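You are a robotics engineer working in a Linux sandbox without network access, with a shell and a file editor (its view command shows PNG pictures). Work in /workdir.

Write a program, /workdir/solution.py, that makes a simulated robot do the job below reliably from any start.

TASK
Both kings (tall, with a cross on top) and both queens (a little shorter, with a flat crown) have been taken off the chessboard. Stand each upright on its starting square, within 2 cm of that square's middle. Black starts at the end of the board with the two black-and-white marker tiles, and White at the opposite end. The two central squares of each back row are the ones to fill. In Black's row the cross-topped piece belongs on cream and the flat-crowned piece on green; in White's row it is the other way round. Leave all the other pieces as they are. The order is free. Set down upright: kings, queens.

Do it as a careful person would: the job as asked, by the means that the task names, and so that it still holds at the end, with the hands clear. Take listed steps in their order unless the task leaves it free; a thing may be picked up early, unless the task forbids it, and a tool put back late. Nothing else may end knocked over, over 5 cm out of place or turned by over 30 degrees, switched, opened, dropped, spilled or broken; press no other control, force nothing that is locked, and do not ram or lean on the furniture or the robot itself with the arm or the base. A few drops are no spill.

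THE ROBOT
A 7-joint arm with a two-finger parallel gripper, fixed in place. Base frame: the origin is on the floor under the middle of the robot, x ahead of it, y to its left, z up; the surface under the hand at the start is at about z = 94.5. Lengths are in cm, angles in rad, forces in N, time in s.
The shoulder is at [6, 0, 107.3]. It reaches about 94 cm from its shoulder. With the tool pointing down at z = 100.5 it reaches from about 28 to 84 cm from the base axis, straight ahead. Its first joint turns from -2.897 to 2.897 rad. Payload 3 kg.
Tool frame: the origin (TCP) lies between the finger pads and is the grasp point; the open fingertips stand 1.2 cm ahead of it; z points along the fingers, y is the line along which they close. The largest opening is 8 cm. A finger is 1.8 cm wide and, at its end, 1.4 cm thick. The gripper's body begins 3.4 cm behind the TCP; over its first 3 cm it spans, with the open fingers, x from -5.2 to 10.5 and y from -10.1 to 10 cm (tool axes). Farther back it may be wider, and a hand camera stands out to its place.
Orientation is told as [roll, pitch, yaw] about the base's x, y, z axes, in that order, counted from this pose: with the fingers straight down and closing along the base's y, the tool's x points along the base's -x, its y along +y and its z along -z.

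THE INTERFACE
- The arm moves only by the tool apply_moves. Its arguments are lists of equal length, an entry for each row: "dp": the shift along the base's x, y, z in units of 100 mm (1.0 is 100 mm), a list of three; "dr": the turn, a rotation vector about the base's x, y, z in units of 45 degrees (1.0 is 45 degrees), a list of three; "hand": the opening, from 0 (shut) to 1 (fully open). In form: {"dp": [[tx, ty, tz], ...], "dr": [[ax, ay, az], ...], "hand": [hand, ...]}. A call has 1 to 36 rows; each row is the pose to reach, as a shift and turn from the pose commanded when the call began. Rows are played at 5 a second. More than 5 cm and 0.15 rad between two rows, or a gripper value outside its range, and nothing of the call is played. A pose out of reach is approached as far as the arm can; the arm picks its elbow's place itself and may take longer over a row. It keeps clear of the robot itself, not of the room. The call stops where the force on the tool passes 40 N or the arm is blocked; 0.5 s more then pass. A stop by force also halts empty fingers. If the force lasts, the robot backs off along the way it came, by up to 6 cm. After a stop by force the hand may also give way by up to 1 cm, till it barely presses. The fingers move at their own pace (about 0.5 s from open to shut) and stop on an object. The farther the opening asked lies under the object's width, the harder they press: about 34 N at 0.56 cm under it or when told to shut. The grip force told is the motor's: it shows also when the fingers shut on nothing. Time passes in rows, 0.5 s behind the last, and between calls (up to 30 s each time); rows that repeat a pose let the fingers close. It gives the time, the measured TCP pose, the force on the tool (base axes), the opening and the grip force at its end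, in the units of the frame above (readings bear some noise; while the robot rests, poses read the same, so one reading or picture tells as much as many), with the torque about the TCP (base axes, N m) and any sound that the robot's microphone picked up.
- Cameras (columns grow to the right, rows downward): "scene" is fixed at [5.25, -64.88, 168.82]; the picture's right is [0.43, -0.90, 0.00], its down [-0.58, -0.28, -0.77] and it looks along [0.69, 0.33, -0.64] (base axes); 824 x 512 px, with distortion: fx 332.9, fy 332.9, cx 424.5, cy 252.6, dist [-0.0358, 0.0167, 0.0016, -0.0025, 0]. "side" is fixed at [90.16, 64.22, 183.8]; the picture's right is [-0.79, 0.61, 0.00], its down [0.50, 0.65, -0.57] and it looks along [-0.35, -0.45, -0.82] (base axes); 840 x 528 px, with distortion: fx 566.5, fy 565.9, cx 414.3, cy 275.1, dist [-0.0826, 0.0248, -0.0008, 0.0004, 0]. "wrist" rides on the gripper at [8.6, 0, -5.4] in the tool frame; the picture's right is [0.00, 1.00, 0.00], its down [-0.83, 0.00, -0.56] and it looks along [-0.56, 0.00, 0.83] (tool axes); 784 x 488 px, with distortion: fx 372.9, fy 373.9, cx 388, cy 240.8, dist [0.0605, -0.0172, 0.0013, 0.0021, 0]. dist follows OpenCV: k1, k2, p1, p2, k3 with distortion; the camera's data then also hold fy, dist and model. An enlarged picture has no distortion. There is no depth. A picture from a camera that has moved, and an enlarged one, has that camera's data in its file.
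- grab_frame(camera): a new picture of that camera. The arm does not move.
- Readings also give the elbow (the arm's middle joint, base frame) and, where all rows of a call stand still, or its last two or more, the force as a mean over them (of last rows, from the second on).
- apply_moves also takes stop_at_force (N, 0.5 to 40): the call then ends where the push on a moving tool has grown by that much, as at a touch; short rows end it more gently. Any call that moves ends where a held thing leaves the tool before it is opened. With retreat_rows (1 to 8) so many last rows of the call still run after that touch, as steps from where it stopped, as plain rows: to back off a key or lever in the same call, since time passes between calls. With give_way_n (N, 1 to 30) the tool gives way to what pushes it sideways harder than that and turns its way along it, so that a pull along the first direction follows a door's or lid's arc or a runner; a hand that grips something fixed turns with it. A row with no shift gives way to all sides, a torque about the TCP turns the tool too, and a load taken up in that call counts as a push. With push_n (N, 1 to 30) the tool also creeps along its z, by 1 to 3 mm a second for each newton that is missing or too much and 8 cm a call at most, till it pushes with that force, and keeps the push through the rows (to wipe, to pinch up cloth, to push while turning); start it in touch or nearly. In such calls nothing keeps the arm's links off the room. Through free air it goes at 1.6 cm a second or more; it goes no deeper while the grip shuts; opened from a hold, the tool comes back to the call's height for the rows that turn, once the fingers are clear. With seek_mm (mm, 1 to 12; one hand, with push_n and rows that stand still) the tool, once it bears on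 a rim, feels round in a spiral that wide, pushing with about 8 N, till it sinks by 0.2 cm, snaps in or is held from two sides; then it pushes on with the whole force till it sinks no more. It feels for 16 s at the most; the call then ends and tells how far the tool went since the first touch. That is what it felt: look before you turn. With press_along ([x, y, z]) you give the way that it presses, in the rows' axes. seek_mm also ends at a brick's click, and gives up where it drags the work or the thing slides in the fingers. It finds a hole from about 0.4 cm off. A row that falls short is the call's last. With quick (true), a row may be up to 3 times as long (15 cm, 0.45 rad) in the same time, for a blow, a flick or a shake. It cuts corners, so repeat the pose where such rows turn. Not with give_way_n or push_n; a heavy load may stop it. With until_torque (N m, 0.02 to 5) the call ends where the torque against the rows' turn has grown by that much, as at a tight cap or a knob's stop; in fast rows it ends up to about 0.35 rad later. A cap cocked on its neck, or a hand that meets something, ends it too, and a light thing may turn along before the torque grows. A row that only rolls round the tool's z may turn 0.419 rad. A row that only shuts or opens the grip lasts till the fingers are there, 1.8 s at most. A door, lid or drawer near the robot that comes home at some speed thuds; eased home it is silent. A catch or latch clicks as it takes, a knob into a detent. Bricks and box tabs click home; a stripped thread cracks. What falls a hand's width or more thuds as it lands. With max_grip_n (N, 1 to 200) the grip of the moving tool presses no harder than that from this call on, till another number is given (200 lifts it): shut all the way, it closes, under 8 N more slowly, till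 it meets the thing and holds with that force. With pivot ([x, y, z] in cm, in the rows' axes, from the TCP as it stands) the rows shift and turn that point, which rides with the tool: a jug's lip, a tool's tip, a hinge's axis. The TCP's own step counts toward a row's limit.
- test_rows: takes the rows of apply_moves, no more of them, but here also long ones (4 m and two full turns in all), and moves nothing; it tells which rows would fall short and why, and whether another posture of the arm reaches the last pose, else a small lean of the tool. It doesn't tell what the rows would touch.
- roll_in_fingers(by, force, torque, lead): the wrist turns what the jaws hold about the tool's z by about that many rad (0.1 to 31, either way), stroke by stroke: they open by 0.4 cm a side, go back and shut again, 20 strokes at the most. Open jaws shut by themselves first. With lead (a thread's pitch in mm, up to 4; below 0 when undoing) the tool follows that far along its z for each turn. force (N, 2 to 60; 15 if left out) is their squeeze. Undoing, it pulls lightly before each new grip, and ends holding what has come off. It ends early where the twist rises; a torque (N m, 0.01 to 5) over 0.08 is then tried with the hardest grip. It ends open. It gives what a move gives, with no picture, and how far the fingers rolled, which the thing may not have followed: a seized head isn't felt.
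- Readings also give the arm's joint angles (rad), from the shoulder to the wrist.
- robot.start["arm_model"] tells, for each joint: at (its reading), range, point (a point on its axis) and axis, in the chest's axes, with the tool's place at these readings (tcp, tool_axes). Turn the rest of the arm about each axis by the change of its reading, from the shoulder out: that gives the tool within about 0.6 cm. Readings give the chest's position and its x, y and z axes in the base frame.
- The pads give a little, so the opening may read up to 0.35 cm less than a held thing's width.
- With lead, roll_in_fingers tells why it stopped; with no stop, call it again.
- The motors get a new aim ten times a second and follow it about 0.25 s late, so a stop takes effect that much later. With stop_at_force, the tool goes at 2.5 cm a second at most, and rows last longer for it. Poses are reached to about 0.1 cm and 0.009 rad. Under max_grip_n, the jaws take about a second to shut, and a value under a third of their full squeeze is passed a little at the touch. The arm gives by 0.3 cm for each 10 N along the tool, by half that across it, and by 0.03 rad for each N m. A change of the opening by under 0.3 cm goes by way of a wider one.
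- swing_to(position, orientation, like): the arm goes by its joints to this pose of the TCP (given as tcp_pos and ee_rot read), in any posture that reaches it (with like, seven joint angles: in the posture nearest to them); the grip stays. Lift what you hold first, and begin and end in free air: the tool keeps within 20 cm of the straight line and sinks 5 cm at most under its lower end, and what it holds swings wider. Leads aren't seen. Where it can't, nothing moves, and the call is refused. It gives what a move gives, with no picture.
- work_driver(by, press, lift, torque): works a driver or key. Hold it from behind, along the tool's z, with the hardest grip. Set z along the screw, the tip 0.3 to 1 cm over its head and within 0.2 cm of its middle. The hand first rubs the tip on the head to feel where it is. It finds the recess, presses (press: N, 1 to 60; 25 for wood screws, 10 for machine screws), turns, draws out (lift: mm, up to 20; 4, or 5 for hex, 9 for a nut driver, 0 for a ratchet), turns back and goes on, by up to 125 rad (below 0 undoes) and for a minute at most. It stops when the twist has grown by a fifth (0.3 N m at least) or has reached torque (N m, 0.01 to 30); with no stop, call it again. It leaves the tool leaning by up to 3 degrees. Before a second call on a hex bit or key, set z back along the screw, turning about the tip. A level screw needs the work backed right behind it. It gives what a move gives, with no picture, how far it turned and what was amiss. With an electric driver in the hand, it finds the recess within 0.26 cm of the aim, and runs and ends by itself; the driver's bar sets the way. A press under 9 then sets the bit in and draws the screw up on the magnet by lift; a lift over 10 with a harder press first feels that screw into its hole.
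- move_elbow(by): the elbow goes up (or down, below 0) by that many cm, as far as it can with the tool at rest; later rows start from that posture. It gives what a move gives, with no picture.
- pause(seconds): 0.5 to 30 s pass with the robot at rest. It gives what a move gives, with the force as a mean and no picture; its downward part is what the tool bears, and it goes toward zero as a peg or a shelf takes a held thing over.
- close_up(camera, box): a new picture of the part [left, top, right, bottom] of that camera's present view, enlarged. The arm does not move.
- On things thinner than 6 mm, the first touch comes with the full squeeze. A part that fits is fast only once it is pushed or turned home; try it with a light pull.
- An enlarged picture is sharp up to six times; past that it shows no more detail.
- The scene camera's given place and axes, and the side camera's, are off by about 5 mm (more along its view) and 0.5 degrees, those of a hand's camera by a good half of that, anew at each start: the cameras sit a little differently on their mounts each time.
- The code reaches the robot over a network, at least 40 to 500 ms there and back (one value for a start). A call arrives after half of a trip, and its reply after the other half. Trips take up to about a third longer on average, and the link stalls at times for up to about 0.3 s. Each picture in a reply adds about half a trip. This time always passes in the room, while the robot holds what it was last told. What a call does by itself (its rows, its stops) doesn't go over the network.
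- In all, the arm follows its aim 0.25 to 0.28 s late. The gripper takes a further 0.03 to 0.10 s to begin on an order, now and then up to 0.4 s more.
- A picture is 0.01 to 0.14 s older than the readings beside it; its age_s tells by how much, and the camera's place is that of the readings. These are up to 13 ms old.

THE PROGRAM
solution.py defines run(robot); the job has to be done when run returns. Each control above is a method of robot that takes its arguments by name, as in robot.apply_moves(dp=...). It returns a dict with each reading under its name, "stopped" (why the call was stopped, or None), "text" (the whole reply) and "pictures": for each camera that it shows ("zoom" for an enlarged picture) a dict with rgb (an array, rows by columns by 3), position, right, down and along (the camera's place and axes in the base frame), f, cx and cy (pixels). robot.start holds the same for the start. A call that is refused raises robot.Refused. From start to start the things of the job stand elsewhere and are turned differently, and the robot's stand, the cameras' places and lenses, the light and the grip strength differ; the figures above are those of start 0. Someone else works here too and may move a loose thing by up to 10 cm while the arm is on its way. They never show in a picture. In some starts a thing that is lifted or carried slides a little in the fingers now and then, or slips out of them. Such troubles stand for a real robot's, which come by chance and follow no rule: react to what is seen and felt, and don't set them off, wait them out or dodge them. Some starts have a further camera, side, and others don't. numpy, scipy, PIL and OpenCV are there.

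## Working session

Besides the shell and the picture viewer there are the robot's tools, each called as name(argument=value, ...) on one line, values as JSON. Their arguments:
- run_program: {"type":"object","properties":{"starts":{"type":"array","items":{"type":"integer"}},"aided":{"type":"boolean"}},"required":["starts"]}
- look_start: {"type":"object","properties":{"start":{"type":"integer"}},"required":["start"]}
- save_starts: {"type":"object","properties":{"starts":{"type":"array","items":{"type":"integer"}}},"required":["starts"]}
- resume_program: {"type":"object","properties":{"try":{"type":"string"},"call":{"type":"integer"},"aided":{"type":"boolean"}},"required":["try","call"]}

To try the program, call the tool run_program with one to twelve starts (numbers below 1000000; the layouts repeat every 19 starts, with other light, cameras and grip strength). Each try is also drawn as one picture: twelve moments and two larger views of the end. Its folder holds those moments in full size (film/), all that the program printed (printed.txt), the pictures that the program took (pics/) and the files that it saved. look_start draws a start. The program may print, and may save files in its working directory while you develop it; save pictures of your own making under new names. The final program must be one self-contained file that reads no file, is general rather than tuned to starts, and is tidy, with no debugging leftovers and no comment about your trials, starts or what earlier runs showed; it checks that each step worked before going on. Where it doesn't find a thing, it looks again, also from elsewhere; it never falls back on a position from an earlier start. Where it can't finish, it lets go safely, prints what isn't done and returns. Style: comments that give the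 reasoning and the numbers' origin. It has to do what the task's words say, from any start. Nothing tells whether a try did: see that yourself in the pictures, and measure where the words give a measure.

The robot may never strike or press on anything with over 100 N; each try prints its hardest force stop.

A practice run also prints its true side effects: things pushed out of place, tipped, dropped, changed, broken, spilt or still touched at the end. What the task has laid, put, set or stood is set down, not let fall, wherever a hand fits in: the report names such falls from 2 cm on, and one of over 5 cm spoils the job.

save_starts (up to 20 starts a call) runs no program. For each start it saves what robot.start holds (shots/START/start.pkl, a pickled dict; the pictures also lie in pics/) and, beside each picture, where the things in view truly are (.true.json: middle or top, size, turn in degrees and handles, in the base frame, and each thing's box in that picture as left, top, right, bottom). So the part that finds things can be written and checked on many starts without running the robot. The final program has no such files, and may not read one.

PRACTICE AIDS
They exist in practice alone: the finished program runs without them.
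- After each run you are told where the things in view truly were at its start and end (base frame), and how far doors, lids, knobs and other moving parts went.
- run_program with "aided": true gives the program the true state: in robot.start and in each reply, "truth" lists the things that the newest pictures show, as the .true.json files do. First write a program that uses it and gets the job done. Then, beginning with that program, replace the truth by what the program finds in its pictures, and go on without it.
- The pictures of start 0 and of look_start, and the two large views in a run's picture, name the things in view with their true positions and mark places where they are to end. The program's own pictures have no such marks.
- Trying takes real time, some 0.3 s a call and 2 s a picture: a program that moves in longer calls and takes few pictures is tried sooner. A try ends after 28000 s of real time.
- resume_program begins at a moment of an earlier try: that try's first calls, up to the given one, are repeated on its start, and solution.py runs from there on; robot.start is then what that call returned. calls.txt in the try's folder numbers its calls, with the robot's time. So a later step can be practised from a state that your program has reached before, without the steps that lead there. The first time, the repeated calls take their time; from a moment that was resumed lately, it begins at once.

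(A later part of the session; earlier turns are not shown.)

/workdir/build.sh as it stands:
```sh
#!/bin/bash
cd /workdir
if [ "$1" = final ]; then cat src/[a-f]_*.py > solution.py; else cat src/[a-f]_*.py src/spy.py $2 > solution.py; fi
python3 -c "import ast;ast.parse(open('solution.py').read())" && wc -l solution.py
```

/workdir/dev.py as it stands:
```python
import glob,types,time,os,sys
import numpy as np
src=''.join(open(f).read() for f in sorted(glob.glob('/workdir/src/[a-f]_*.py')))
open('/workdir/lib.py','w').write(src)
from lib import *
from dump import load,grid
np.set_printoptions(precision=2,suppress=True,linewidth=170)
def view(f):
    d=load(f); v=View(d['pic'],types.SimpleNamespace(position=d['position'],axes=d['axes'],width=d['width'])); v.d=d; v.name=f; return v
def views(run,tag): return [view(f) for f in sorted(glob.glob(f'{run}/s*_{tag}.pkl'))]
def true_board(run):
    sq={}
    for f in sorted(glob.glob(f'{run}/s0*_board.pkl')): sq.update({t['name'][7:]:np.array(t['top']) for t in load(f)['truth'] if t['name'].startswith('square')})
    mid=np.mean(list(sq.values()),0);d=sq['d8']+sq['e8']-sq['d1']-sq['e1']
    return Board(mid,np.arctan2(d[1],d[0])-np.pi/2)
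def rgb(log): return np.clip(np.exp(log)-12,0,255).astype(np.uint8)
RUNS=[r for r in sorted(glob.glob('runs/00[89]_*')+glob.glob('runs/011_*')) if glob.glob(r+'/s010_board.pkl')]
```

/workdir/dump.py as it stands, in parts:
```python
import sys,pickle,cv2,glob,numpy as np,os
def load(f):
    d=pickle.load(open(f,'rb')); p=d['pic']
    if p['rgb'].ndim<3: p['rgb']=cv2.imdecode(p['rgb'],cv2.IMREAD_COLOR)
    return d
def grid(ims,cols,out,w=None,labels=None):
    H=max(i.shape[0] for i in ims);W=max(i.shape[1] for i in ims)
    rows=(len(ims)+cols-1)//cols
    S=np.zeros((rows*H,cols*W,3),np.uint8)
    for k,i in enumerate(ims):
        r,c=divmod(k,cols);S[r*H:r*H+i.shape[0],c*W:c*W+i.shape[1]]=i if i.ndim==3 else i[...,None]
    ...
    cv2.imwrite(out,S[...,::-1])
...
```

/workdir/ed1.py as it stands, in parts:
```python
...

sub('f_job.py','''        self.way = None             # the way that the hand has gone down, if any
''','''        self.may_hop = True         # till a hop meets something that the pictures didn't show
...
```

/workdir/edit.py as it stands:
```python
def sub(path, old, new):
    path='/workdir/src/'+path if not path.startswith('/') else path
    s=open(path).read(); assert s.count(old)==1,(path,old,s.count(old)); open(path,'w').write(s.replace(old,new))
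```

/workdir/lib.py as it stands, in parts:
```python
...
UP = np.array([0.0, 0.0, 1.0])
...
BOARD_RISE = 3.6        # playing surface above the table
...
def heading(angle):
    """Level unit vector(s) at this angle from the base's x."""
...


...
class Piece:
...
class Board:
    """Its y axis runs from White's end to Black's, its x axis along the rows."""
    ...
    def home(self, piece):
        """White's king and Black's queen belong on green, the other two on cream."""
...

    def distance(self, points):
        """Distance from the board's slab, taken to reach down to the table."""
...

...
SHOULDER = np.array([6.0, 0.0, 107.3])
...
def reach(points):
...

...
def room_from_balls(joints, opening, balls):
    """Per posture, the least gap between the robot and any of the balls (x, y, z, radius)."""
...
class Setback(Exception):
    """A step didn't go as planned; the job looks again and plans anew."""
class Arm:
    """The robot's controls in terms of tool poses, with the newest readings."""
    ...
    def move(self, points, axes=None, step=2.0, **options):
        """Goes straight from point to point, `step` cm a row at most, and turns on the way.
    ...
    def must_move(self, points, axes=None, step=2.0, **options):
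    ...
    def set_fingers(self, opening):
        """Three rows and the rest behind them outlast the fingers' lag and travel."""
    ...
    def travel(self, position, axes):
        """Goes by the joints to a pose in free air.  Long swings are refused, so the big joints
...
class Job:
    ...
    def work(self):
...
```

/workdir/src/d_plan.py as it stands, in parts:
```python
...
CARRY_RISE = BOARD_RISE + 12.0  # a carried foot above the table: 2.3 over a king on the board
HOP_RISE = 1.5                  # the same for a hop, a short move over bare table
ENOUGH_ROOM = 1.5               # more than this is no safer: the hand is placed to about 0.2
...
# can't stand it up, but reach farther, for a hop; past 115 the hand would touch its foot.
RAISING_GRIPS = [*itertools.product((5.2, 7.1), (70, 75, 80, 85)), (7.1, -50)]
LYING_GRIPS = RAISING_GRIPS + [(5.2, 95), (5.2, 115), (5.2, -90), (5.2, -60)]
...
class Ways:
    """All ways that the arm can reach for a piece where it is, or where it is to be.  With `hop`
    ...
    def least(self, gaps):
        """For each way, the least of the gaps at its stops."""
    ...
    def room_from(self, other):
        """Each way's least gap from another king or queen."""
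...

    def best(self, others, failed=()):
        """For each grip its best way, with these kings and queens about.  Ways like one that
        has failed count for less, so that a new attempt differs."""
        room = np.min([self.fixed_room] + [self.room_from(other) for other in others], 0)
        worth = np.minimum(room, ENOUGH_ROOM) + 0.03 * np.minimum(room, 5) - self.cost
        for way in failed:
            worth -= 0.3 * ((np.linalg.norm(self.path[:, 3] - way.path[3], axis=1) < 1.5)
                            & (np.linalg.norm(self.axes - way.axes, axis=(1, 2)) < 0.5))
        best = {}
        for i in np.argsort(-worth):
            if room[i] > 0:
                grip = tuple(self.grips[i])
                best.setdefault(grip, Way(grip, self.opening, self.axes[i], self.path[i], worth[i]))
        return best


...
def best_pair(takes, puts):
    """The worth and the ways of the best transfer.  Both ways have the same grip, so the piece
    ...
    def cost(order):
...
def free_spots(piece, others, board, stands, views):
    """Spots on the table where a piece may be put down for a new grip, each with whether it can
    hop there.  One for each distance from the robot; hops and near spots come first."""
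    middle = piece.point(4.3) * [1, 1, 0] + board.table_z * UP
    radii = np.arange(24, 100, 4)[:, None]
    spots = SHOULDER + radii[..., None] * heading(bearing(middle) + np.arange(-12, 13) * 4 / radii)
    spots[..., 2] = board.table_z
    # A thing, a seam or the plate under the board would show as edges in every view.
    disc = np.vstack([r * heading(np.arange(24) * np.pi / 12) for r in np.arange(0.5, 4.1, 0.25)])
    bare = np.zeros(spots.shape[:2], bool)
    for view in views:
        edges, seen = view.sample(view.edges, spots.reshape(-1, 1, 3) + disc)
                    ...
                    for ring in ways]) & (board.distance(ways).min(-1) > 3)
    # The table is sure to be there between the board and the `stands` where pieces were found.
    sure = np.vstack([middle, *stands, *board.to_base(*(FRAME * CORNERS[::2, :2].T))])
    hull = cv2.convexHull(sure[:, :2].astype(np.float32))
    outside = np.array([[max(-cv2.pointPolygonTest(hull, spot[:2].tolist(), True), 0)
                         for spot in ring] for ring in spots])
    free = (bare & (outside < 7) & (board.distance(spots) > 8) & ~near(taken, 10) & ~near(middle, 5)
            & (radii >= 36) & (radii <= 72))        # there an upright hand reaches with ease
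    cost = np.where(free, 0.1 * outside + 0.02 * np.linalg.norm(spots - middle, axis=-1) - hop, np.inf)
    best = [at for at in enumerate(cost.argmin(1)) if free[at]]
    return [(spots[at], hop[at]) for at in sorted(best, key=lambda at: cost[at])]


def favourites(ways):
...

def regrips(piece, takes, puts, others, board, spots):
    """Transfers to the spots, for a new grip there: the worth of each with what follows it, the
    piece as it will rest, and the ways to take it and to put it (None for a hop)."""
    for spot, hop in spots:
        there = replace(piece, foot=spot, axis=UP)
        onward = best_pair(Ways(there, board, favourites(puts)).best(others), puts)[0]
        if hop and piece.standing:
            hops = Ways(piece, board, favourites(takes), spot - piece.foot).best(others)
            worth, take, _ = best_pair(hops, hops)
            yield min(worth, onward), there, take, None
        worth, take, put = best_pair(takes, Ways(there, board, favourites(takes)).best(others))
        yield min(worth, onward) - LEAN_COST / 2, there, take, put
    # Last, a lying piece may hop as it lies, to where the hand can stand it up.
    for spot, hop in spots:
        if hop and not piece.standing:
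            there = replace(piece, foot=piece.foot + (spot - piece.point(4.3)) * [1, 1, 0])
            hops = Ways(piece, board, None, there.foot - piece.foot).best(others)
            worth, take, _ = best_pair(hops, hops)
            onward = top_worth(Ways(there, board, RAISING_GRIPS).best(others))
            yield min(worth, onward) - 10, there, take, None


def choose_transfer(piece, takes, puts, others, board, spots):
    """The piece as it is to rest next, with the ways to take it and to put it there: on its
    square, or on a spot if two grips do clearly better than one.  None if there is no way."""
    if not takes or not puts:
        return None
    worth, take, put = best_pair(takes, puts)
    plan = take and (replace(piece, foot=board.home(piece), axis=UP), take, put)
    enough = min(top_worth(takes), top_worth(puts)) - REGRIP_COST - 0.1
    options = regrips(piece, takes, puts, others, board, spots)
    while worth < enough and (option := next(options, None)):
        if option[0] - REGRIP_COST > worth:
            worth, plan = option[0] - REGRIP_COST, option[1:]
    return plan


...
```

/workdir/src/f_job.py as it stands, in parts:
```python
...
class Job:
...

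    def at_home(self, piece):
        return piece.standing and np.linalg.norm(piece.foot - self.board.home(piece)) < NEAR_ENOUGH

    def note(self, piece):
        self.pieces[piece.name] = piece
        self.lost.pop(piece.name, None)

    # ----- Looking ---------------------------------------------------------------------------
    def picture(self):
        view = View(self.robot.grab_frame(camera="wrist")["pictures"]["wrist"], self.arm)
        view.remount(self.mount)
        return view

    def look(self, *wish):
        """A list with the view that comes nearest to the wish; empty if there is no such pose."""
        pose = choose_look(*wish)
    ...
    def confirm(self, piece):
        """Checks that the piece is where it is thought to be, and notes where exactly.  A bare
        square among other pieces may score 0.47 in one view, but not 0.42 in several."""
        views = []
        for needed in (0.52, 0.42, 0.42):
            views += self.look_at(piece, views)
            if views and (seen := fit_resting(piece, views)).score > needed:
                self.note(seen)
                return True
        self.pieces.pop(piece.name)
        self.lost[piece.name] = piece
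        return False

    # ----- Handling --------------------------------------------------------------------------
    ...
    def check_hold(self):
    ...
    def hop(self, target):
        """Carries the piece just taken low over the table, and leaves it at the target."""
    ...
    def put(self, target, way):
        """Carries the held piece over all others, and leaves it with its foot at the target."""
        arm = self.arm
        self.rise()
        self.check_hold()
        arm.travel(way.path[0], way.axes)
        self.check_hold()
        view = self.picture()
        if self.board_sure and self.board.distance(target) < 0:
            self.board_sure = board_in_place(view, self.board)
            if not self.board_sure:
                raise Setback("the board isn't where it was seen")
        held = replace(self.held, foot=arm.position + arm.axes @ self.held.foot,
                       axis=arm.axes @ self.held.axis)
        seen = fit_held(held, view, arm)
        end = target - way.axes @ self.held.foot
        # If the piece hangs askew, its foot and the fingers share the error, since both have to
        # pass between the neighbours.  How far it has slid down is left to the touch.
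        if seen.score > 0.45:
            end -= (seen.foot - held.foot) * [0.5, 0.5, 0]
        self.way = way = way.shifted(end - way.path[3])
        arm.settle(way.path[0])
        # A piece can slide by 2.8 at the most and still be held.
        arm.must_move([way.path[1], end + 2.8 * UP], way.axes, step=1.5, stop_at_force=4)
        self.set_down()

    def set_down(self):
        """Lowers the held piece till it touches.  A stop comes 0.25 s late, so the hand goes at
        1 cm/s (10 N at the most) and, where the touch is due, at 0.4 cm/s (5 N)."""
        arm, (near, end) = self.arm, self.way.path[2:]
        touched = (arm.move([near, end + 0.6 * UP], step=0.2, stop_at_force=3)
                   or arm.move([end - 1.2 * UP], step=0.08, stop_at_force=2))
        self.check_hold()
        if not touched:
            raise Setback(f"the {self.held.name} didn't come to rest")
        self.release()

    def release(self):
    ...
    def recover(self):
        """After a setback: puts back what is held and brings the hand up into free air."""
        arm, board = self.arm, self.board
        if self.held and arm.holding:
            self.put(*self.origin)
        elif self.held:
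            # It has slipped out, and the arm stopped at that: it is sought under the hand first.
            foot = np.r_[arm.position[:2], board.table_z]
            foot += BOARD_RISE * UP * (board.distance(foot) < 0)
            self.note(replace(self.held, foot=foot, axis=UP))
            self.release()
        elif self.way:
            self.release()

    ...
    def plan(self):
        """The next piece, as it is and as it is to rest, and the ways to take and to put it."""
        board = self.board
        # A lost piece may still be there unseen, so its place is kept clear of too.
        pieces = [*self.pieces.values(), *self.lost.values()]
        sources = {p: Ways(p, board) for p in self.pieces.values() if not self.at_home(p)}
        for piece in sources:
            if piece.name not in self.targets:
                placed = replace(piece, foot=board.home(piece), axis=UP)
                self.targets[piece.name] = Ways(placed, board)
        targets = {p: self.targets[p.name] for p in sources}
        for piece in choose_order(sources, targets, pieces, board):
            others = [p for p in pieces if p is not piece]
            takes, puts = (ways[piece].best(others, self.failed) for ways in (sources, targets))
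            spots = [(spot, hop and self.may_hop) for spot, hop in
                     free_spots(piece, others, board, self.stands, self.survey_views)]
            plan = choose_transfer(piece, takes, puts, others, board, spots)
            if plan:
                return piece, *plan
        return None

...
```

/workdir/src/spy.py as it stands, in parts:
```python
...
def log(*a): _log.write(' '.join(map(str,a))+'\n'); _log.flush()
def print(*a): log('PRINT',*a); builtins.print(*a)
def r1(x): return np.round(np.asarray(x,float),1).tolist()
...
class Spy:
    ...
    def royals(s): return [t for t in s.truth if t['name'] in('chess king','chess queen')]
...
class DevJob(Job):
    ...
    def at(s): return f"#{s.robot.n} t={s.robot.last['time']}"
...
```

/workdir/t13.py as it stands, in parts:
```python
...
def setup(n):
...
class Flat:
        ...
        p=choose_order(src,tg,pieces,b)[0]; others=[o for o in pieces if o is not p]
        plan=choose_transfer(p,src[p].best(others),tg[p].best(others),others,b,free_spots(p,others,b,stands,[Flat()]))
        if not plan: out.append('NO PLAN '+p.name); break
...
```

```bash
cd /workdir && for s in 34 7 9 10; do echo == $s; grep TRIAL runs/027_start$s/log.txt | sed 's/TRIAL //; s/ swing//; s/ | /|/g' | cut -c1-175; done
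```

```text
== 34
0 king [6.7, 20.0] F38|w1.57 -0.5,0.0,1.7 t1|high w1.57 -0.4,0.0,1.7 t0|far w1.57 -0.5,-0.0,1.7 t1|back w1.57 -0.4,0.0,1.8 t0|touch w1.57 -0.5,0.0,1.7 t0
1 queen [6.8, 20.0] F12|w1.42 -0.8,-0.0,2.3 t1|high w1.42 -0.8,0.0,2.3 t1|far w1.42 -0.8,-0.1,2.3 t1|back w1.42 -0.8,-0.0,2.4 t1|touch w1.42 -0.8,0.0,2.3 t0
2 king [6.7, 20.0] F38|w1.54 -0.6,0.0,1.7 t0|high w1.54 -0.5,-0.0,1.7 t0|far w1.54 -0.5,-0.0,1.7 t0|back w1.53 -0.7,-0.1,1.8 t5|touch w1.53 -0.7,-0.1,1.8 t5
0 king [6.7, 20.0] F12|w1.67 -0.6,0.0,1.7 t0|SETBACK|LOST moved [-6.7, 2.6, 1.2] tilt 95
1 queen [6.8, 20.0] F38|w1.37 -0.8,0.0,2.3 t0|high w1.37 -0.8,0.0,2.2 t0|far w1.37 -0.8,-0.0,2.2 t1|back w1.37 -0.8,-0.0,2.2 t0|touch w1.37 -0.8,0.0,2.2 t0
2 king [6.7, 20.0] F12|w1.68 -0.6,-0.0,1.7 t1|high w1.68 -0.6,-0.0,1.7 t1|far w1.68 -0.6,-0.0,1.8 t1|back w1.68 -0.5,-0.0,1.7 t1|touch w1.68 -0.5,-0.1,1.7 t1
1 queen [6.8, 20.0] F38|w1.38 -0.9,0.1,2.3 t1|high w1.38 -0.8,0.0,2.4 t0|far w1.38 -0.8,0.1,2.3 t1|back w1.38 -0.9,-0.0,2.3 t0|touch w1.38 -0.9,0.0,2.3 t0
2 king [6.7, 20.0] F12|w1.7 -0.4,-0.0,1.7 t0|high w1.7 -0.5,-0.0,1.8 t0|far w1.7 -0.5,-0.0,1.8 t0|back w1.7 -0.5,0.0,1.7 t0|touch w1.7 -0.4,0.0,1.7 t0
1 queen [6.8, 20.0] F12|w1.55 -0.9,-0.0,2.5 t0|high w1.55 -0.8,-0.0,2.4 t2|far w1.55 -0.8,0.0,2.5 t2|back w1.55 -0.8,0.0,2.5 t1|touch w1.42 -0.7,0.0,2.3 t1
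2 king [6.7, 20.0] F38|w1.54 -0.6,0.0,1.7 t0|high w1.54 -0.6,-0.0,1.8 t0|far w1.54 -0.6,0.0,1.8 t1|back w1.53 -0.7,0.0,1.7 t2|touch w1.53 -0.6,0.0,1.8 t1
1 queen [6.8, 20.0] F12|w1.47 -0.9,0.0,2.4 t0|high w1.47 -0.9,0.0,2.4 t0|far w1.47 -0.9,0.0,2.4 t0|back w1.47 -0.9,0.0,2.4 t0|SETBACK|LOST moved [-7.8, -1.5, 1.4] tilt 94
2 king [6.7, 20.0] F38|w1.52 -0.6,-0.1,1.8 t1|high w1.52 -0.7,0.0,1.8 t1|far w1.52 -0.7,-0.0,1.8 t1|back w1.52 -0.7,0.0,1.8 t1|touch w1.52 -0.7,-0.0,1.7 t1
2 king [6.7, 20.0] F12|w1.66 -0.6,-0.0,1.6 t1|high w1.66 -0.6,-0.1,1.6 t1|far w1.65 -0.6,-0.1,1.7 t1|back w1.65 -0.6,-0.0,1.7 t1|touch w1.65 -0.6,0.0,1.6 t0
2 king [6.7, 20.0] F12|w1.67 -0.7,0.0,1.9 t0|high w1.67 -0.6,0.0,1.8 t0|far w1.67 -0.7,-0.0,1.9 t0|back w1.67 -0.7,-0.0,1.9 t0|touch w1.67 -0.6,-0.1,1.8 t0
2 king [6.7, 20.0] F38|w1.6 -0.7,0.0,1.8 t0|high w1.6 -0.6,0.0,1.7 t0|far w1.59 -0.6,-0.1,1.8 t3|back w1.59 -0.6,-0.1,1.7 t3|SETBACK|LOST moved [-0.4, 0.9, 1.2] tilt 95
== 7
1 queen [6.8, 20.0] F12|w1.43 -0.9,0.0,2.3 t0|high w1.43 -0.9,0.0,2.3 t0|far w1.43 -0.9,0.0,2.3 t0|back w1.4 -0.9,0.0,2.3 t5|touch w1.4 -0.9,0.1,2.3 t5
1 queen [6.8, 20.0] F38|w1.37 -0.8,0.1,2.3 t0|high w1.37 -0.7,0.1,2.3 t0|far w1.37 -0.7,-0.0,2.3 t0|back w1.36 -0.8,-0.0,2.4 t0|touch w1.36 -0.8,0.0,2.3 t0
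1 queen [6.8, 20.0] F38|w1.43 -0.9,-0.1,2.4 t0|high w1.43 -0.9,-0.0,2.3 t0|far w1.41 -0.9,-0.1,2.4 t0|SETBACK|LOST moved [-72.5, 7.8, -88.6] tilt 94
== 9
1 queen [6.8, 20.0] F12|w1.53 -0.8,0.0,2.4 t0|high w1.52 -0.9,-0.0,2.4 t0|far w1.52 -0.8,0.0,2.4 t0|back w1.52 -0.9,-0.0,2.4 t0|touch w1.44 -0.8,0.1,2.3 t0
2 king [6.7, 20.0] F38|w1.61 -0.6,0.0,1.8 t0|high w1.61 -0.6,0.0,1.8 t0|far w1.61 -0.6,-0.0,1.8 t1|back w1.61 -0.6,0.0,1.8 t0|touch w1.61 -0.6,0.0,1.8 t0
3 queen [6.8, 20.0] F12|w1.44 -0.9,-0.0,2.3 t0|high w1.47 -0.9,0.0,2.4 t1|far w1.47 -0.9,-0.0,2.3 t1|back w1.47 -0.9,-0.0,2.3 t1|touch w1.46 -1.0,-0.0,2.3 t1
1 queen [6.8, 20.0] F38|w1.42 -0.8,0.0,2.3 t0|high w1.41 -0.8,-0.0,2.3 t0|far w1.41 -0.9,-0.1,2.3 t0|back w1.41 -0.8,-0.0,2.3 t0|touch w1.41 -0.8,0.0,2.3 t0
2 king [6.7, 20.0] F12|w1.68 -0.7,0.0,1.6 t0|high w1.68 -0.7,0.0,1.7 t0|far w1.68 -0.7,0.1,1.7 t0|back w1.68 -0.8,0.0,1.7 t0|touch w1.68 -0.7,-0.0,1.6 t0
3 queen [6.8, 20.0] F38|w1.42 -0.8,-0.0,2.4 t0|high w1.43 -0.8,0.0,2.4 t0|far w1.43 -0.8,-0.1,2.3 t0|back w1.43 -0.9,-0.0,2.3 t1|touch w1.42 -0.8,0.0,2.3 t0
1 queen [6.8, 20.0] F38|w1.42 -0.8,0.1,2.4 t0|high w1.42 -0.9,-0.0,2.4 t0|far w1.42 -0.8,0.0,2.4 t0|back w1.43 -0.8,-0.0,2.4 t0|SETBACK|LOST moved [-15.4, 0.5, 1.4] tilt 94
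2 king [6.7, 20.0] F12|w1.69 -0.7,-0.0,1.7 t0|high w1.69 -0.8,-0.0,1.7 t0|far w1.69 -0.8,0.0,1.7 t0|back w1.69 -0.7,0.0,1.7 t0|touch w1.69 -0.8,-0.0,1.6 t0
3 queen [6.8, 20.0] F38|w1.41 -0.9,-0.0,2.3 t0|high w1.41 -0.9,-0.0,2.3 t0|far w1.41 -0.9,0.0,2.2 t0|back w1.41 -1.0,-0.1,2.3 t0|touch w1.41 -1.0,-0.1,2.3 t0
2 king [6.7, 20.0] F38|w1.61 -0.6,0.1,1.8 t1|high w1.61 -0.6,0.0,1.8 t1|far w1.62 -0.7,-0.0,1.8 t0|back w1.62 -0.6,-0.0,1.8 t1|touch w1.62 -0.6,0.0,1.7 t1
3 queen [6.8, 20.0] F12|w1.46 -0.9,0.0,2.3 t0|high w1.46 -0.8,-0.0,2.3 t0|far w1.46 -0.8,-0.0,2.3 t0|back w1.46 -0.9,-0.1,2.3 t0|touch w1.45 -0.9,-0.0,2.3 t0
2 king [6.7, 20.0] F38|w1.63 -0.6,-0.0,1.7 t0|high w1.63 -0.6,-0.0,1.7 t0|far w1.63 -0.5,-0.0,1.7 t1|back w1.63 -0.6,-0.0,1.8 t0|touch w1.58 -0.4,-0.2,1.8 t7
3 queen [6.8, 20.0] F12|w1.45 -1.0,-0.1,2.3 t1|high w1.38 -0.9,-0.0,2.3 t2|far w1.38 -0.9,0.0,2.2 t1|back w1.38 -0.9,0.0,2.2 t1|touch w1.38 -1.0,0.0,2.2 t1
2 king [6.7, 20.0] F12|w1.64 -0.6,-0.1,1.7 t1|high w1.64 -0.6,0.0,1.8 t1|far w1.64 -0.6,0.0,1.7 t0|back w1.64 -0.6,-0.0,1.8 t0|touch w1.64 -0.6,0.0,1.7 t0
3 queen [6.8, 20.0] F38|w1.43 -0.8,-0.0,2.4 t0|high w1.43 -0.8,-0.0,2.3 t0|far w1.42 -0.8,-0.0,2.3 t0|back w1.42 -0.8,0.0,2.3 t0|touch w1.42 -0.8,-0.0,2.3 t0
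2 king [6.7, 20.0] F12|w1.65 -0.6,0.0,1.8 t0|high w1.71 -12.3,0.2,14.0 t90|SETBACK|LOST moved [-22.6, 10.7, 1.2] tilt 95
3 queen [6.8, 20.0] F38|w1.45 -0.9,-0.0,2.4 t0|high w0.03 -19.9,-0.3,11.4 t81|SETBACK|LOST moved [-21.1, 0.8, 1.4] tilt 94
== 10
0 king [6.7, 20.0] F38|w1.59 -0.6,0.0,1.7 t0|high w1.59 -0.7,0.0,1.8 t1|far w1.59 -0.6,0.0,1.8 t0|back w1.59 -0.7,0.0,1.8 t1|touch w1.59 -0.6,-0.0,1.7 t1
1 queen [6.8, 20.0] F12|w1.5 -0.9,-0.1,2.4 t0|high w1.5 -0.9,-0.0,2.4 t1|far w1.45 -0.9,-0.0,2.4 t0|back w1.45 -0.8,-0.0,2.4 t0|touch w1.45 -0.9,0.0,2.3 t0
2 king [6.7, 20.0] F38|w1.61 -0.6,0.0,1.8 t0|high w1.61 -0.6,-0.0,1.7 t0|far w1.61 -0.6,-0.0,1.7 t0|back w1.61 -0.5,-0.1,1.8 t4|touch w0.05 -2.2,-0.3,3.9 t13|LOST moved [0.3, 
3 queen [6.8, 20.0] F12|w1.43 -0.9,-0.0,2.3 t0|high w1.41 -1.0,-0.0,2.4 t1|far w1.41 -0.9,-0.1,2.3 t0|back w1.41 -1.0,-0.0,2.4 t0|touch w1.4 -0.9,-0.0,2.3 t0
0 king [6.7, 20.0] F12|w1.67 -0.6,-0.1,1.6 t1|high w1.67 -0.6,-0.0,1.7 t1|far w1.67 -0.6,-0.1,1.7 t1|back w1.67 -0.6,-0.0,1.7 t1|SETBACK|LOST moved [-12.5, -1.6, 1.2] tilt 95
1 queen [6.8, 20.0] F38|w1.4 -0.9,-0.1,2.4 t0|high w1.4 -0.9,-0.1,2.3 t0|far w1.4 -0.9,0.0,2.4 t0|back w1.4 -0.9,-0.0,2.3 t0|touch w1.39 -0.9,0.0,2.3 t0
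2 king [6.7, 20.0] F12|w1.68 -0.6,0.0,1.7 t1|high w1.67 -0.6,0.1,1.8 t5|far w1.67 -0.6,0.1,1.8 t5|back w1.67 -0.6,0.1,1.7 t5|touch w1.67 -0.6,0.1,1.7 t5
3 queen [6.8, 20.0] F38|w1.39 -0.9,-0.0,2.3 t0|high w1.39 -0.8,0.0,2.3 t0|far w1.39 -0.9,-0.0,2.3 t0|back w1.37 -0.9,-0.0,2.3 t0|touch w1.37 -0.9,-0.0,2.3 t1
1 queen [6.8, 20.0] F38|w1.38 -0.9,0.0,2.3 t0|high w1.38 -0.9,-0.0,2.2 t0|far w1.38 -0.9,0.0,2.3 t0|back w1.38 -0.9,-0.0,2.2 t0|touch w1.38 -0.9,-0.0,2.3 t0
2 king [6.7, 20.0] F12|w1.66 -0.7,0.0,1.7 t1|high w1.66 -0.7,0.0,1.8 t1|far w1.66 -0.7,0.1,1.7 t1|back w1.66 -0.7,0.0,1.8 t1|touch w1.66 -0.7,0.0,1.8 t1
3 queen [6.8, 20.0] F38|w1.49 -0.9,0.0,2.5 t0|high w1.49 -0.9,0.0,2.5 t0|far w1.48 -0.9,-0.0,2.5 t0|back w1.48 -0.9,0.0,2.4 t0|touch w1.46 -0.9,-0.0,2.4 t0
1 queen [6.8, 20.0] F12|w1.47 -0.9,-0.0,2.4 t0|high w1.47 -0.8,-0.0,2.3 t0|far w1.46 -0.8,0.0,2.4 t0|back w1.46 -0.8,-0.0,2.4 t0|touch w1.47 -0.8,0.0,2.3 t0
2 king [6.7, 20.0] F38|w1.6 -0.6,-0.0,1.7 t0|high w1.6 -0.7,-0.0,1.7 t0|far w1.6 -0.6,-0.0,1.7 t0|back w1.6 -0.6,0.1,1.8 t4|touch w1.6 -0.6,0.1,1.8 t4
3 queen [6.8, 20.0] F12|w1.5 -0.8,0.0,2.4 t0|high w1.5 -0.8,-0.0,2.4 t0|far w1.49 -0.8,-0.1,2.4 t0|back w1.49 -0.8,-0.0,2.4 t0|touch w1.5 -0.8,-0.1,2.4 t0
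1 queen [6.8, 20.0] F12|w1.42 -0.9,-0.0,2.3 t0|high w1.42 -0.9,-0.0,2.3 t0|far w1.42 -0.9,0.1,2.3 t0|back w1.42 -0.9,0.0,2.3 t0|touch w1.46 -0.9,0.0,2.3 t0
2 king [6.7, 20.0] F38|w1.57 -0.6,0.0,1.6 t1|high w1.57 -0.6,-0.0,1.6 t1|far w1.57 -0.7,-0.0,1.6 t1|back w1.57 -0.7,0.1,1.6 t1|touch w1.57 -0.6,0.0,1.6 t1
3 queen [6.8, 20.0] F12|w1.46 -0.8,0.0,2.3 t0|high w1.16 -11.4,0.1,12.8 t61|SETBACK|LOST moved [-21.7, 3.9, 1.4] tilt 94
1 queen [6.8, 20.0] F38|w1.41 -0.8,0.0,2.4 t0|high w1.4 -0.9,-0.0,2.4 t0|SETBACK|LOST moved [-7.8, 39.9, 4.1] tilt 80
2 king [6.7, 20.0] F12|w1.68 -0.6,-0.0,1.7 t0|high w1.68 -0.5,-0.0,1.8 t0|far w1.68 -0.5,0.0,1.7 t0|back w1.68 -0.6,0.0,1.7 t0|touch w1.67 -0.5,-0.0,1.7 t0
2 king [6.7, 20.0] F12|w1.68 -0.7,-0.0,1.6 t0|high w1.68 -0.7,0.0,1.7 t1|far w1.68 -0.7,-0.1,1.9 t4|back w1.68 -0.7,-0.0,1.9 t4|touch w1.68 -0.6,-0.1,1.8 t4
2 king [6.7, 20.0] F38|w1.6 -0.6,0.0,1.7 t0|high w1.6 -0.7,0.0,1.7 t0|far w1.6 -0.7,0.0,1.8 t0|back w1.6 -0.7,0.0,1.8 t0|touch w1.6 -0.7,-0.1,1.7 t0
```

```bash
cd /workdir && ls runs/026_start34/s06[0-8]* && cat > t16.py <<'EOF'
from dev import *
import sys
fs=[glob.glob(f'{sys.argv[1]}/s{int(i):03d}_*.pkl')[0] for i in sys.argv[2:]]
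ims=[rgb(view(f).log)[...,::-1] for f in fs]
while len(ims)%2: ims.append(ims[0]*0)
cv2.imwrite('tmp.png',np.vstack([np.hstack(ims[i:i+2]) for i in range(0,len(ims),2)]))
EOF
python3 t16.py runs/026_start34 61 62 63 68
```

```text
runs/026_start34/s060_examine.pkl
runs/026_start34/s061_examine.pkl
runs/026_start34/s062_near.pkl
runs/026_start34/s063_confirm.pkl
runs/026_start34/s064_near.pkl
runs/026_start34/s065_confirm.pkl
runs/026_start34/s066_near.pkl
runs/026_start34/s067_confirm.pkl
runs/026_start34/s068_near.pkl
```

View /workdir/tmp.png

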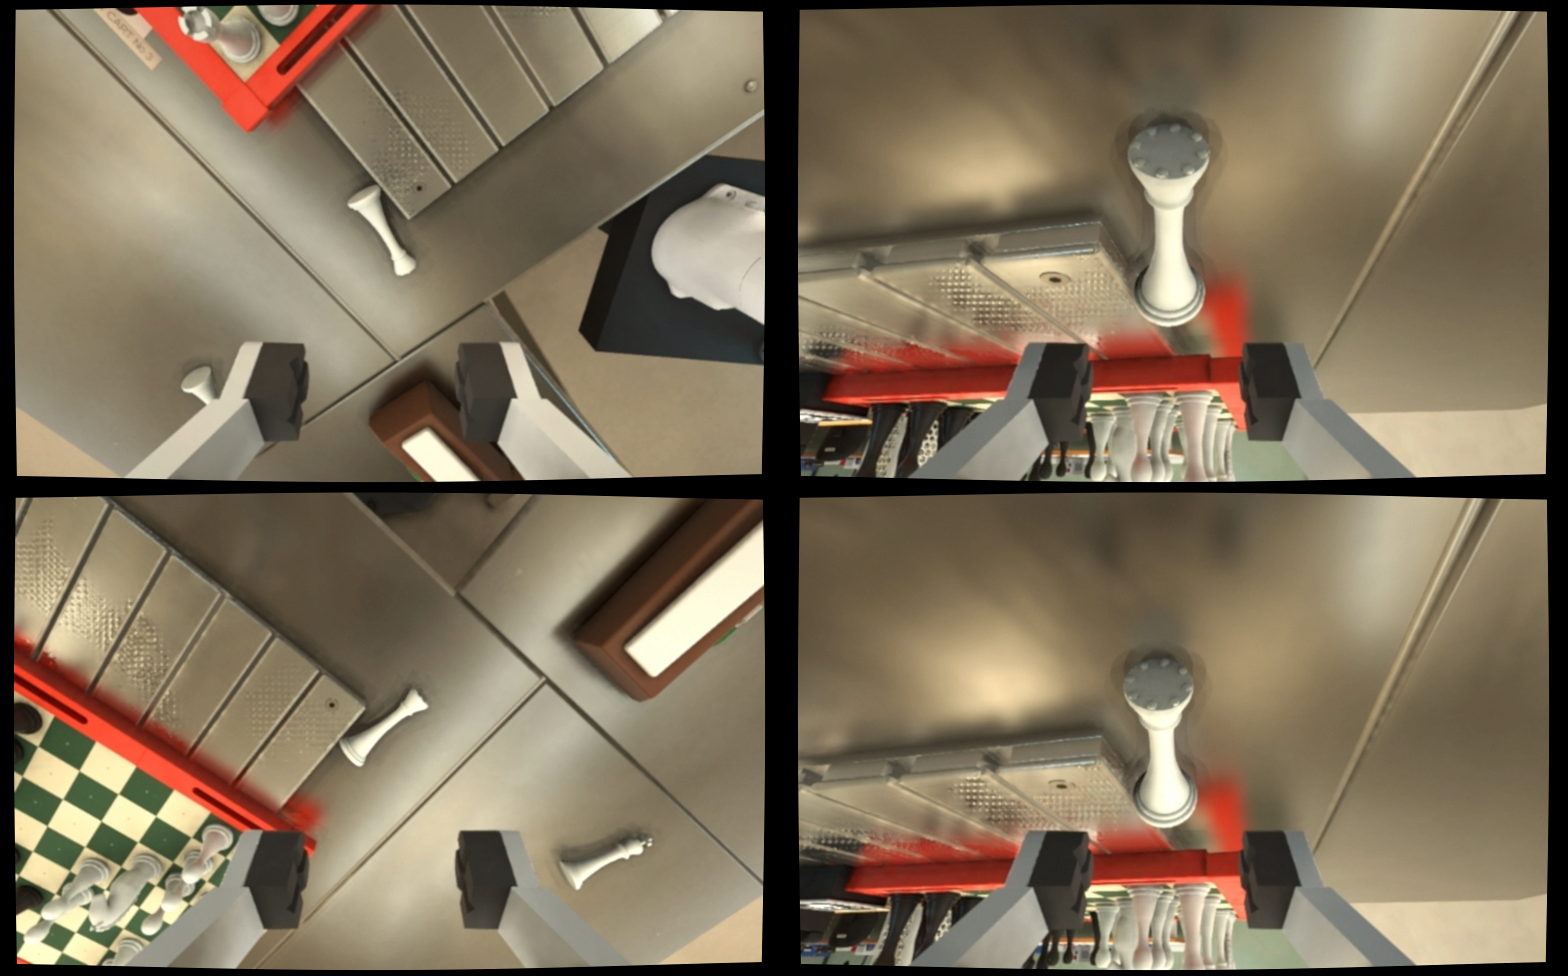

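```bash
cd /workdir && cat > t17.py <<'EOF'
from t13 import *
for n in range(19):
    b,pieces=setup(n)
    print(n,[round(float(reach(b.home(p))),1) for p in pieces],[round(float(reach(p.foot))) for p in pieces])
EOF
python3 t17.py
```

```text
0 [77.9, 74.9, 63.4, 59.8] [59, 80, 38, 48]
1 [72.4, 69.7, 56.1, 52.6] [90, 73, 62, 28]
2 [60.9, 58.1, 46.4, 42.7] [94, 87, 57, 58]
3 [65.0, 62.4, 49.0, 45.4] [70, 64, 60, 33]
4 [76.9, 73.5, 68.0, 64.1] [84, 88, 38, 33]
5 [76.8, 73.6, 65.7, 61.9] [82, 83, 41, 37]
6 [67.1, 63.9, 57.0, 53.1] [80, 86, 77, 49]
7 [71.7, 69.0, 55.2, 51.7] [91, 69, 35, 25]
8 [69.5, 66.5, 57.0, 53.2] [82, 89, 70, 52]
9 [63.4, 60.5, 49.7, 46.0] [86, 47, 50, 53]
10 [64.0, 61.1, 50.5, 46.7] [69, 73, 56, 43]
11 [82.5, 79.3, 70.8, 67.0] [72, 76, 78, 48]
12 [72.9, 70.2, 56.8, 53.3] [86, 69, 52, 32]
13 [87.3, 84.1, 74.4, 70.7] [92, 48, 69, 46]
14 [65.0, 62.1, 51.8, 48.1] [76, 85, 63, 36]
15 [69.5, 73.4, 75.4, 79.0] [71, 67, 70, 88]
16 [60.4, 57.7, 45.8, 42.1] [62, 74, 56, 43]
17 [67.8, 64.8, 55.3, 51.5] [84, 80, 52, 44]
18 [81.6, 78.8, 66.0, 62.5] [85, 90, 64, 36]
```

```bash
cd /workdir && cat > ed2.py <<'EOF'
from edit import sub
sub('d_plan.py','HOP_RISE = 1.5                  # the same','HOP_RISE = 0.8                  # the same')
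sub('d_plan.py','RAISING_GRIPS = [*itertools.product((5.2, 7.1), (70, 75, 80, 85)), (7.1, -50)]',
 'RAISING_GRIPS = [*itertools.product((5.2, 6.7), (70, 75, 80, 85)), (6.7, -50)]')
sub('d_plan.py','''    def best(self, others, failed=()):
        """For each grip its best way, with these kings and queens about.  Ways like one that
        has failed count for less, so that a new attempt differs."""
        room = np.min([self.fixed_room] + [self.room_from(other) for other in others], 0)
        worth = np.minimum(room, ENOUGH_ROOM) + 0.03 * np.minimum(room, 5) - self.cost
''','''    def best(self, others, failed=(), clutter=()):
        """For each grip its best way, with these kings and queens about.  Ways like one that
        has failed count for less, so that a new attempt differs; so do ways that pass through
        the `clutter`, balls where something may be."""
        room = np.min([self.fixed_room] + [self.room_from(other) for other in others], 0)
        worth = np.minimum(room, ENOUGH_ROOM) + 0.03 * np.minimum(room, 5) - self.cost
        worth += np.minimum(self.least(room_from_balls(self.joints, self.opening, clutter)), 0)
''')
sub('d_plan.py','''    """Spots on the table where a piece may be put down for a new grip, each with whether it can
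    hop there.  One for each distance from the robot; hops and near spots come first."""''',
'''    """Spots on the table where a piece may be put down for a new grip, each with whether it can
    hop there: one for each distance from the robot, hops and near spots first.  Also balls over
    the rest of the table, 8 high, for the clock and the tray are up to 6.5."""''')
sub('d_plan.py','''    cost = np.where(free, 0.1 * outside + 0.02 * np.linalg.norm(spots - middle, axis=-1) - hop, np.inf)
    best = [at for at in enumerate(cost.argmin(1)) if free[at]]
    return [(spots[at], hop[at]) for at in sorted(best, key=lambda at: cost[at])]
''','''    cost = 0.1 * outside + 0.02 * np.linalg.norm(spots - middle, axis=-1) - hop
    best = [at for at in enumerate(np.where(free, cost, np.inf).argmin(1)) if free[at]]
    return ([(spots[at], hop[at]) for at in sorted(best, key=lambda at: cost[at])],
            np.c_[blocked + 5.5 * UP, np.full(len(blocked), 2.5)])
''')
sub('d_plan.py','def regrips(piece, takes, puts, others, board, spots):','def regrips(piece, takes, puts, others, board, spots, clutter):')
sub('d_plan.py','''        worth, take, put = best_pair(takes, Ways(there, board, favourites(takes)).best(others))
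''','''        # To stand a piece up, the forearm comes down to 2 to 11 cm over the table.
        rests = Ways(there, board, favourites(takes))
        worth, take, put = best_pair(takes, rests.best(others, (), () if piece.standing else clutter))
''')
sub('d_plan.py','def choose_transfer(piece, takes, puts, others, board, spots):','def choose_transfer(piece, takes, puts, others, board, spots, clutter):')
sub('d_plan.py','regrips(piece, takes, puts, others, board, spots)\n    while','regrips(piece, takes, puts, others, board, spots, clutter)\n    while')
sub('f_job.py','''            spots = [(spot, hop and self.may_hop) for spot, hop in
                     free_spots(piece, others, board, self.stands, self.survey_views)]
            plan = choose_transfer(piece, takes, puts, others, board, spots)
''','''            spots, clutter = free_spots(piece, others, board, self.stands, self.survey_views)
            spots = [(spot, hop and self.may_hop) for spot, hop in spots]
            plan = choose_transfer(piece, takes, puts, others, board, spots, clutter)
''')
sub('f_job.py','''        # A piece can slide by 2.8 at the most and still be held.
        arm.must_move([way.path[1], end + 2.8 * UP], way.axes, step=1.5, stop_at_force=4)
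        self.set_down()

    def set_down(self):
        """Lowers the held piece till it touches.  A stop comes 0.25 s late, so the hand goes at
        1 cm/s (10 N at the most) and, where the touch is due, at 0.4 cm/s (5 N)."""
        arm, (near, end) = self.arm, self.way.path[2:]
        touched = (arm.move([near, end + 0.6 * UP], step=0.2, stop_at_force=3)
                   or arm.move([end - 1.2 * UP], step=0.08, stop_at_force=2))
        self.check_hold()
        if not touched:
            raise Setback(f"the {self.held.name} didn't come to rest")
        self.release()
''','''        self.set_down(arm.move(way.path[1:3], way.axes, step=1.5, stop_at_force=4))

    def set_down(self, stopped=None):
        """Lowers the held piece the last bit, unless that has been `stopped` already, and leaves
        it.  A stop comes 0.25 s late; at 0.4 cm/s that adds 3 N, too little to tip the piece."""
        arm, end = self.arm, self.way.path[3]
        stopped = stopped or arm.move([end - 1.2 * UP], step=0.08, stop_at_force=2)
        self.check_hold()
        # A piece that has slid in the fingers touches early, but by less than 2 cm.
        if not stopped or "force" not in stopped or np.linalg.norm(arm.position - end) > 2:
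            raise Setback(f"the {self.held.name} didn't come to rest ({stopped})")
        self.release()
''')
sub('f_job.py','''            # It has slipped out, and the arm stopped at that: it is sought under the hand first.
            foot = np.r_[arm.position[:2], board.table_z]
            foot += BOARD_RISE * UP * (board.distance(foot) < 0)
            self.note(replace(self.held, foot=foot, axis=UP))
            self.release()
''','''            # It has slipped out, and may stand under the hand.
            foot = np.r_[arm.position[:2], board.table_z]
            foot += BOARD_RISE * UP * (board.distance(foot) < 0)
            piece = replace(self.held, foot=foot, axis=UP)
            self.lose(piece)
            self.release()
            self.confirm(piece)
''')
sub('f_job.py','''        self.pieces.pop(piece.name)
        self.lost[piece.name] = piece
        return False
''','''        self.lose(piece)
        return False
''')
sub('f_job.py','''    # ----- Looking ---''','''    def lose(self, piece):
        self.pieces.pop(piece.name, None)
        self.lost[piece.name] = piece

    # ----- Looking ---''')
sub('/workdir/t13.py','free_spots(p,others,b,stands,[Flat()])','*free_spots(p,others,b,stands,[Flat()])')
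EOF
python3 ed2.py && ./build.sh dev && python3 t13.py 1 2 7 8 13 14 15
```

```text
1454 solution.py
1 21s wQ 28>36hop9 h6.8 l10 1.5/1.5 | wQ 36>53 h6.8 l0 1.6/1.5 | wK 62>56 h6.7 l0 1.6/1.5 | bK 90>60s h6.7 l40 1.1/1.2 | bK 60>72 h6.7 l0 1.6/0.6 | bQ 73>70 h6.8 l0 1.6/1.3
2 12s wQ 58>43 h6.8 l0 1.6/1.5 | wK 57>46 h6.7 l0 1.6/1.5 | bQ 87>72hop15 h6.8 l25 1.3/1.3 | bQ 72>58 h6.8 l0 1.6/1.5 | bK 94>72hop22 h6.7 l55 0.7/0.7 | bK 72>61 h6.7 l0 1.6/0.5
7 15s wQ 25>44hop21 h6.8 l-20 1.2/1.2 | wQ 44>52 h6.8 l0 1.6/1.5 | wK 35>55 h6.7 l0 1.6/1.5 | bK 91>60hop31 h6.7 l40 0.6/0.6 | bK 60>72 h6.7 l0 1.6/0.6 | bQ 69>69 h6.8 l0 1.6/1.3
8 17s wQ 52>53 h6.8 l0 1.6/1.5 | wK 70>57 h6.7 l0 1.6/1.5 | bQ 89>44s h6.8 l35 1.1/1.2 | bQ 44>66 h6.8 l0 1.6/1.5 | bK 82>72hop10 h6.7 l-20 1.4/1.4 | bK 72>70 h6.7 l0 1.6/0.3
13 9s wK 69>74 h6.7 l10 1.5/0.8 | wQ 46>71 h6.8 l0 1.6/1.3 | bK 92>72hop21 h6.7 l55 0.9/0.9 | bK 72>87 h7.2 l40 0.4/-1.7 | bQ 48>84 h6.8 l30 1.3/-0.4
14 13s wQ 36>48 h6.8 l0 1.6/1.5 | wK 63>52 h6.7 l0 1.6/1.5 | bQ 85>68s h6.8 l25 1.2/1.3 | bQ 68>62 h6.8 l0 1.6/1.5 | bK 76>72hop6 h6.7 l-10 1.5/1.5 | bK 72>65 h6.7 l0 1.6/0.4
15 9s bK 71>69 h6.7 l0 1.6/0.6 | bQ 67>73 h6.8 l0 1.5/1.2 | wQ 88>72hop19 h6.8 l35 1.1/1.1 | wQ 72>79 h6.8 l20 1.3/0.3 | wK 70>75 h6.7 l10 1.5/0.7
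```

```bash
cd /workdir && cat > src/x_topple.py <<'EOF'
def run(real):
    robot=Spy(real); arm=Arm(robot)
    arm.move([np.r_[arm.position[:2],130]],step=4)
    R=robot.royals(); rng=np.random.default_rng(int(abs(robot.start['tcp_pos'][0]*1000+robot.start['pictures']['wrist']['f']*100)))
    sq=[t for t in robot.truth if t['name'].startswith('square')]
    board=Board(np.mean([t['top'] for t in sq],0),np.radians(sq[0]['yaw']))
    P=[Piece('',t['name'][6:],np.r_[t['centre'][:2],94.5]) for t in R]
    done=0
    for i in rng.permutation(len(P)):
        p=P[i]; others=[q for q in P if q is not p]
        for _ in range(30):
            d=heading(rng.uniform(0,2*np.pi)); end=p.foot+9*d
            if board.distance(end)>5 and end[0]>36 and reach(end)<90 and all(min(np.linalg.norm(q.foot-p.foot-k*d) for k in (-3,3,6,9))>5 for q in others): break
        else: continue
        a=replace(p,foot=p.foot-3.5*d); ways=Ways(a,board,[(8.6,l) for l in (0,10,20,30,40,50)],hop=6*d).best(others)
        if not ways: continue
        way=max(ways.values(),key=lambda w:w.worth)
        arm.travel(way.path[0],way.axes); arm.opening=0
        arm.move(way.path[1:],way.axes); arm.move([way.path[3]+6.5*d],step=1); arm.move([way.path[1]+6*d,way.path[0]+6*d]); arm.set_fingers(4)
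        robot.pause(seconds=3); log('TOPPLED',i,p.kind,r1(p.foot),r1(d),robot.royals()[i]['centre'],robot.royals()[i]['tilt'])
        done+=1
        if done==2: break
    arm.move([np.r_[(arm.position[:2]-SHOULDER[:2])*0.7+SHOULDER[:2],130]],step=4)
    robot.start=dict(robot.last); job=DevJob(robot); job.work(); log('END',job.at(),job.shots)
EOF
./build.sh dev src/x_topple.py
```

```text
1478 solution.py
```

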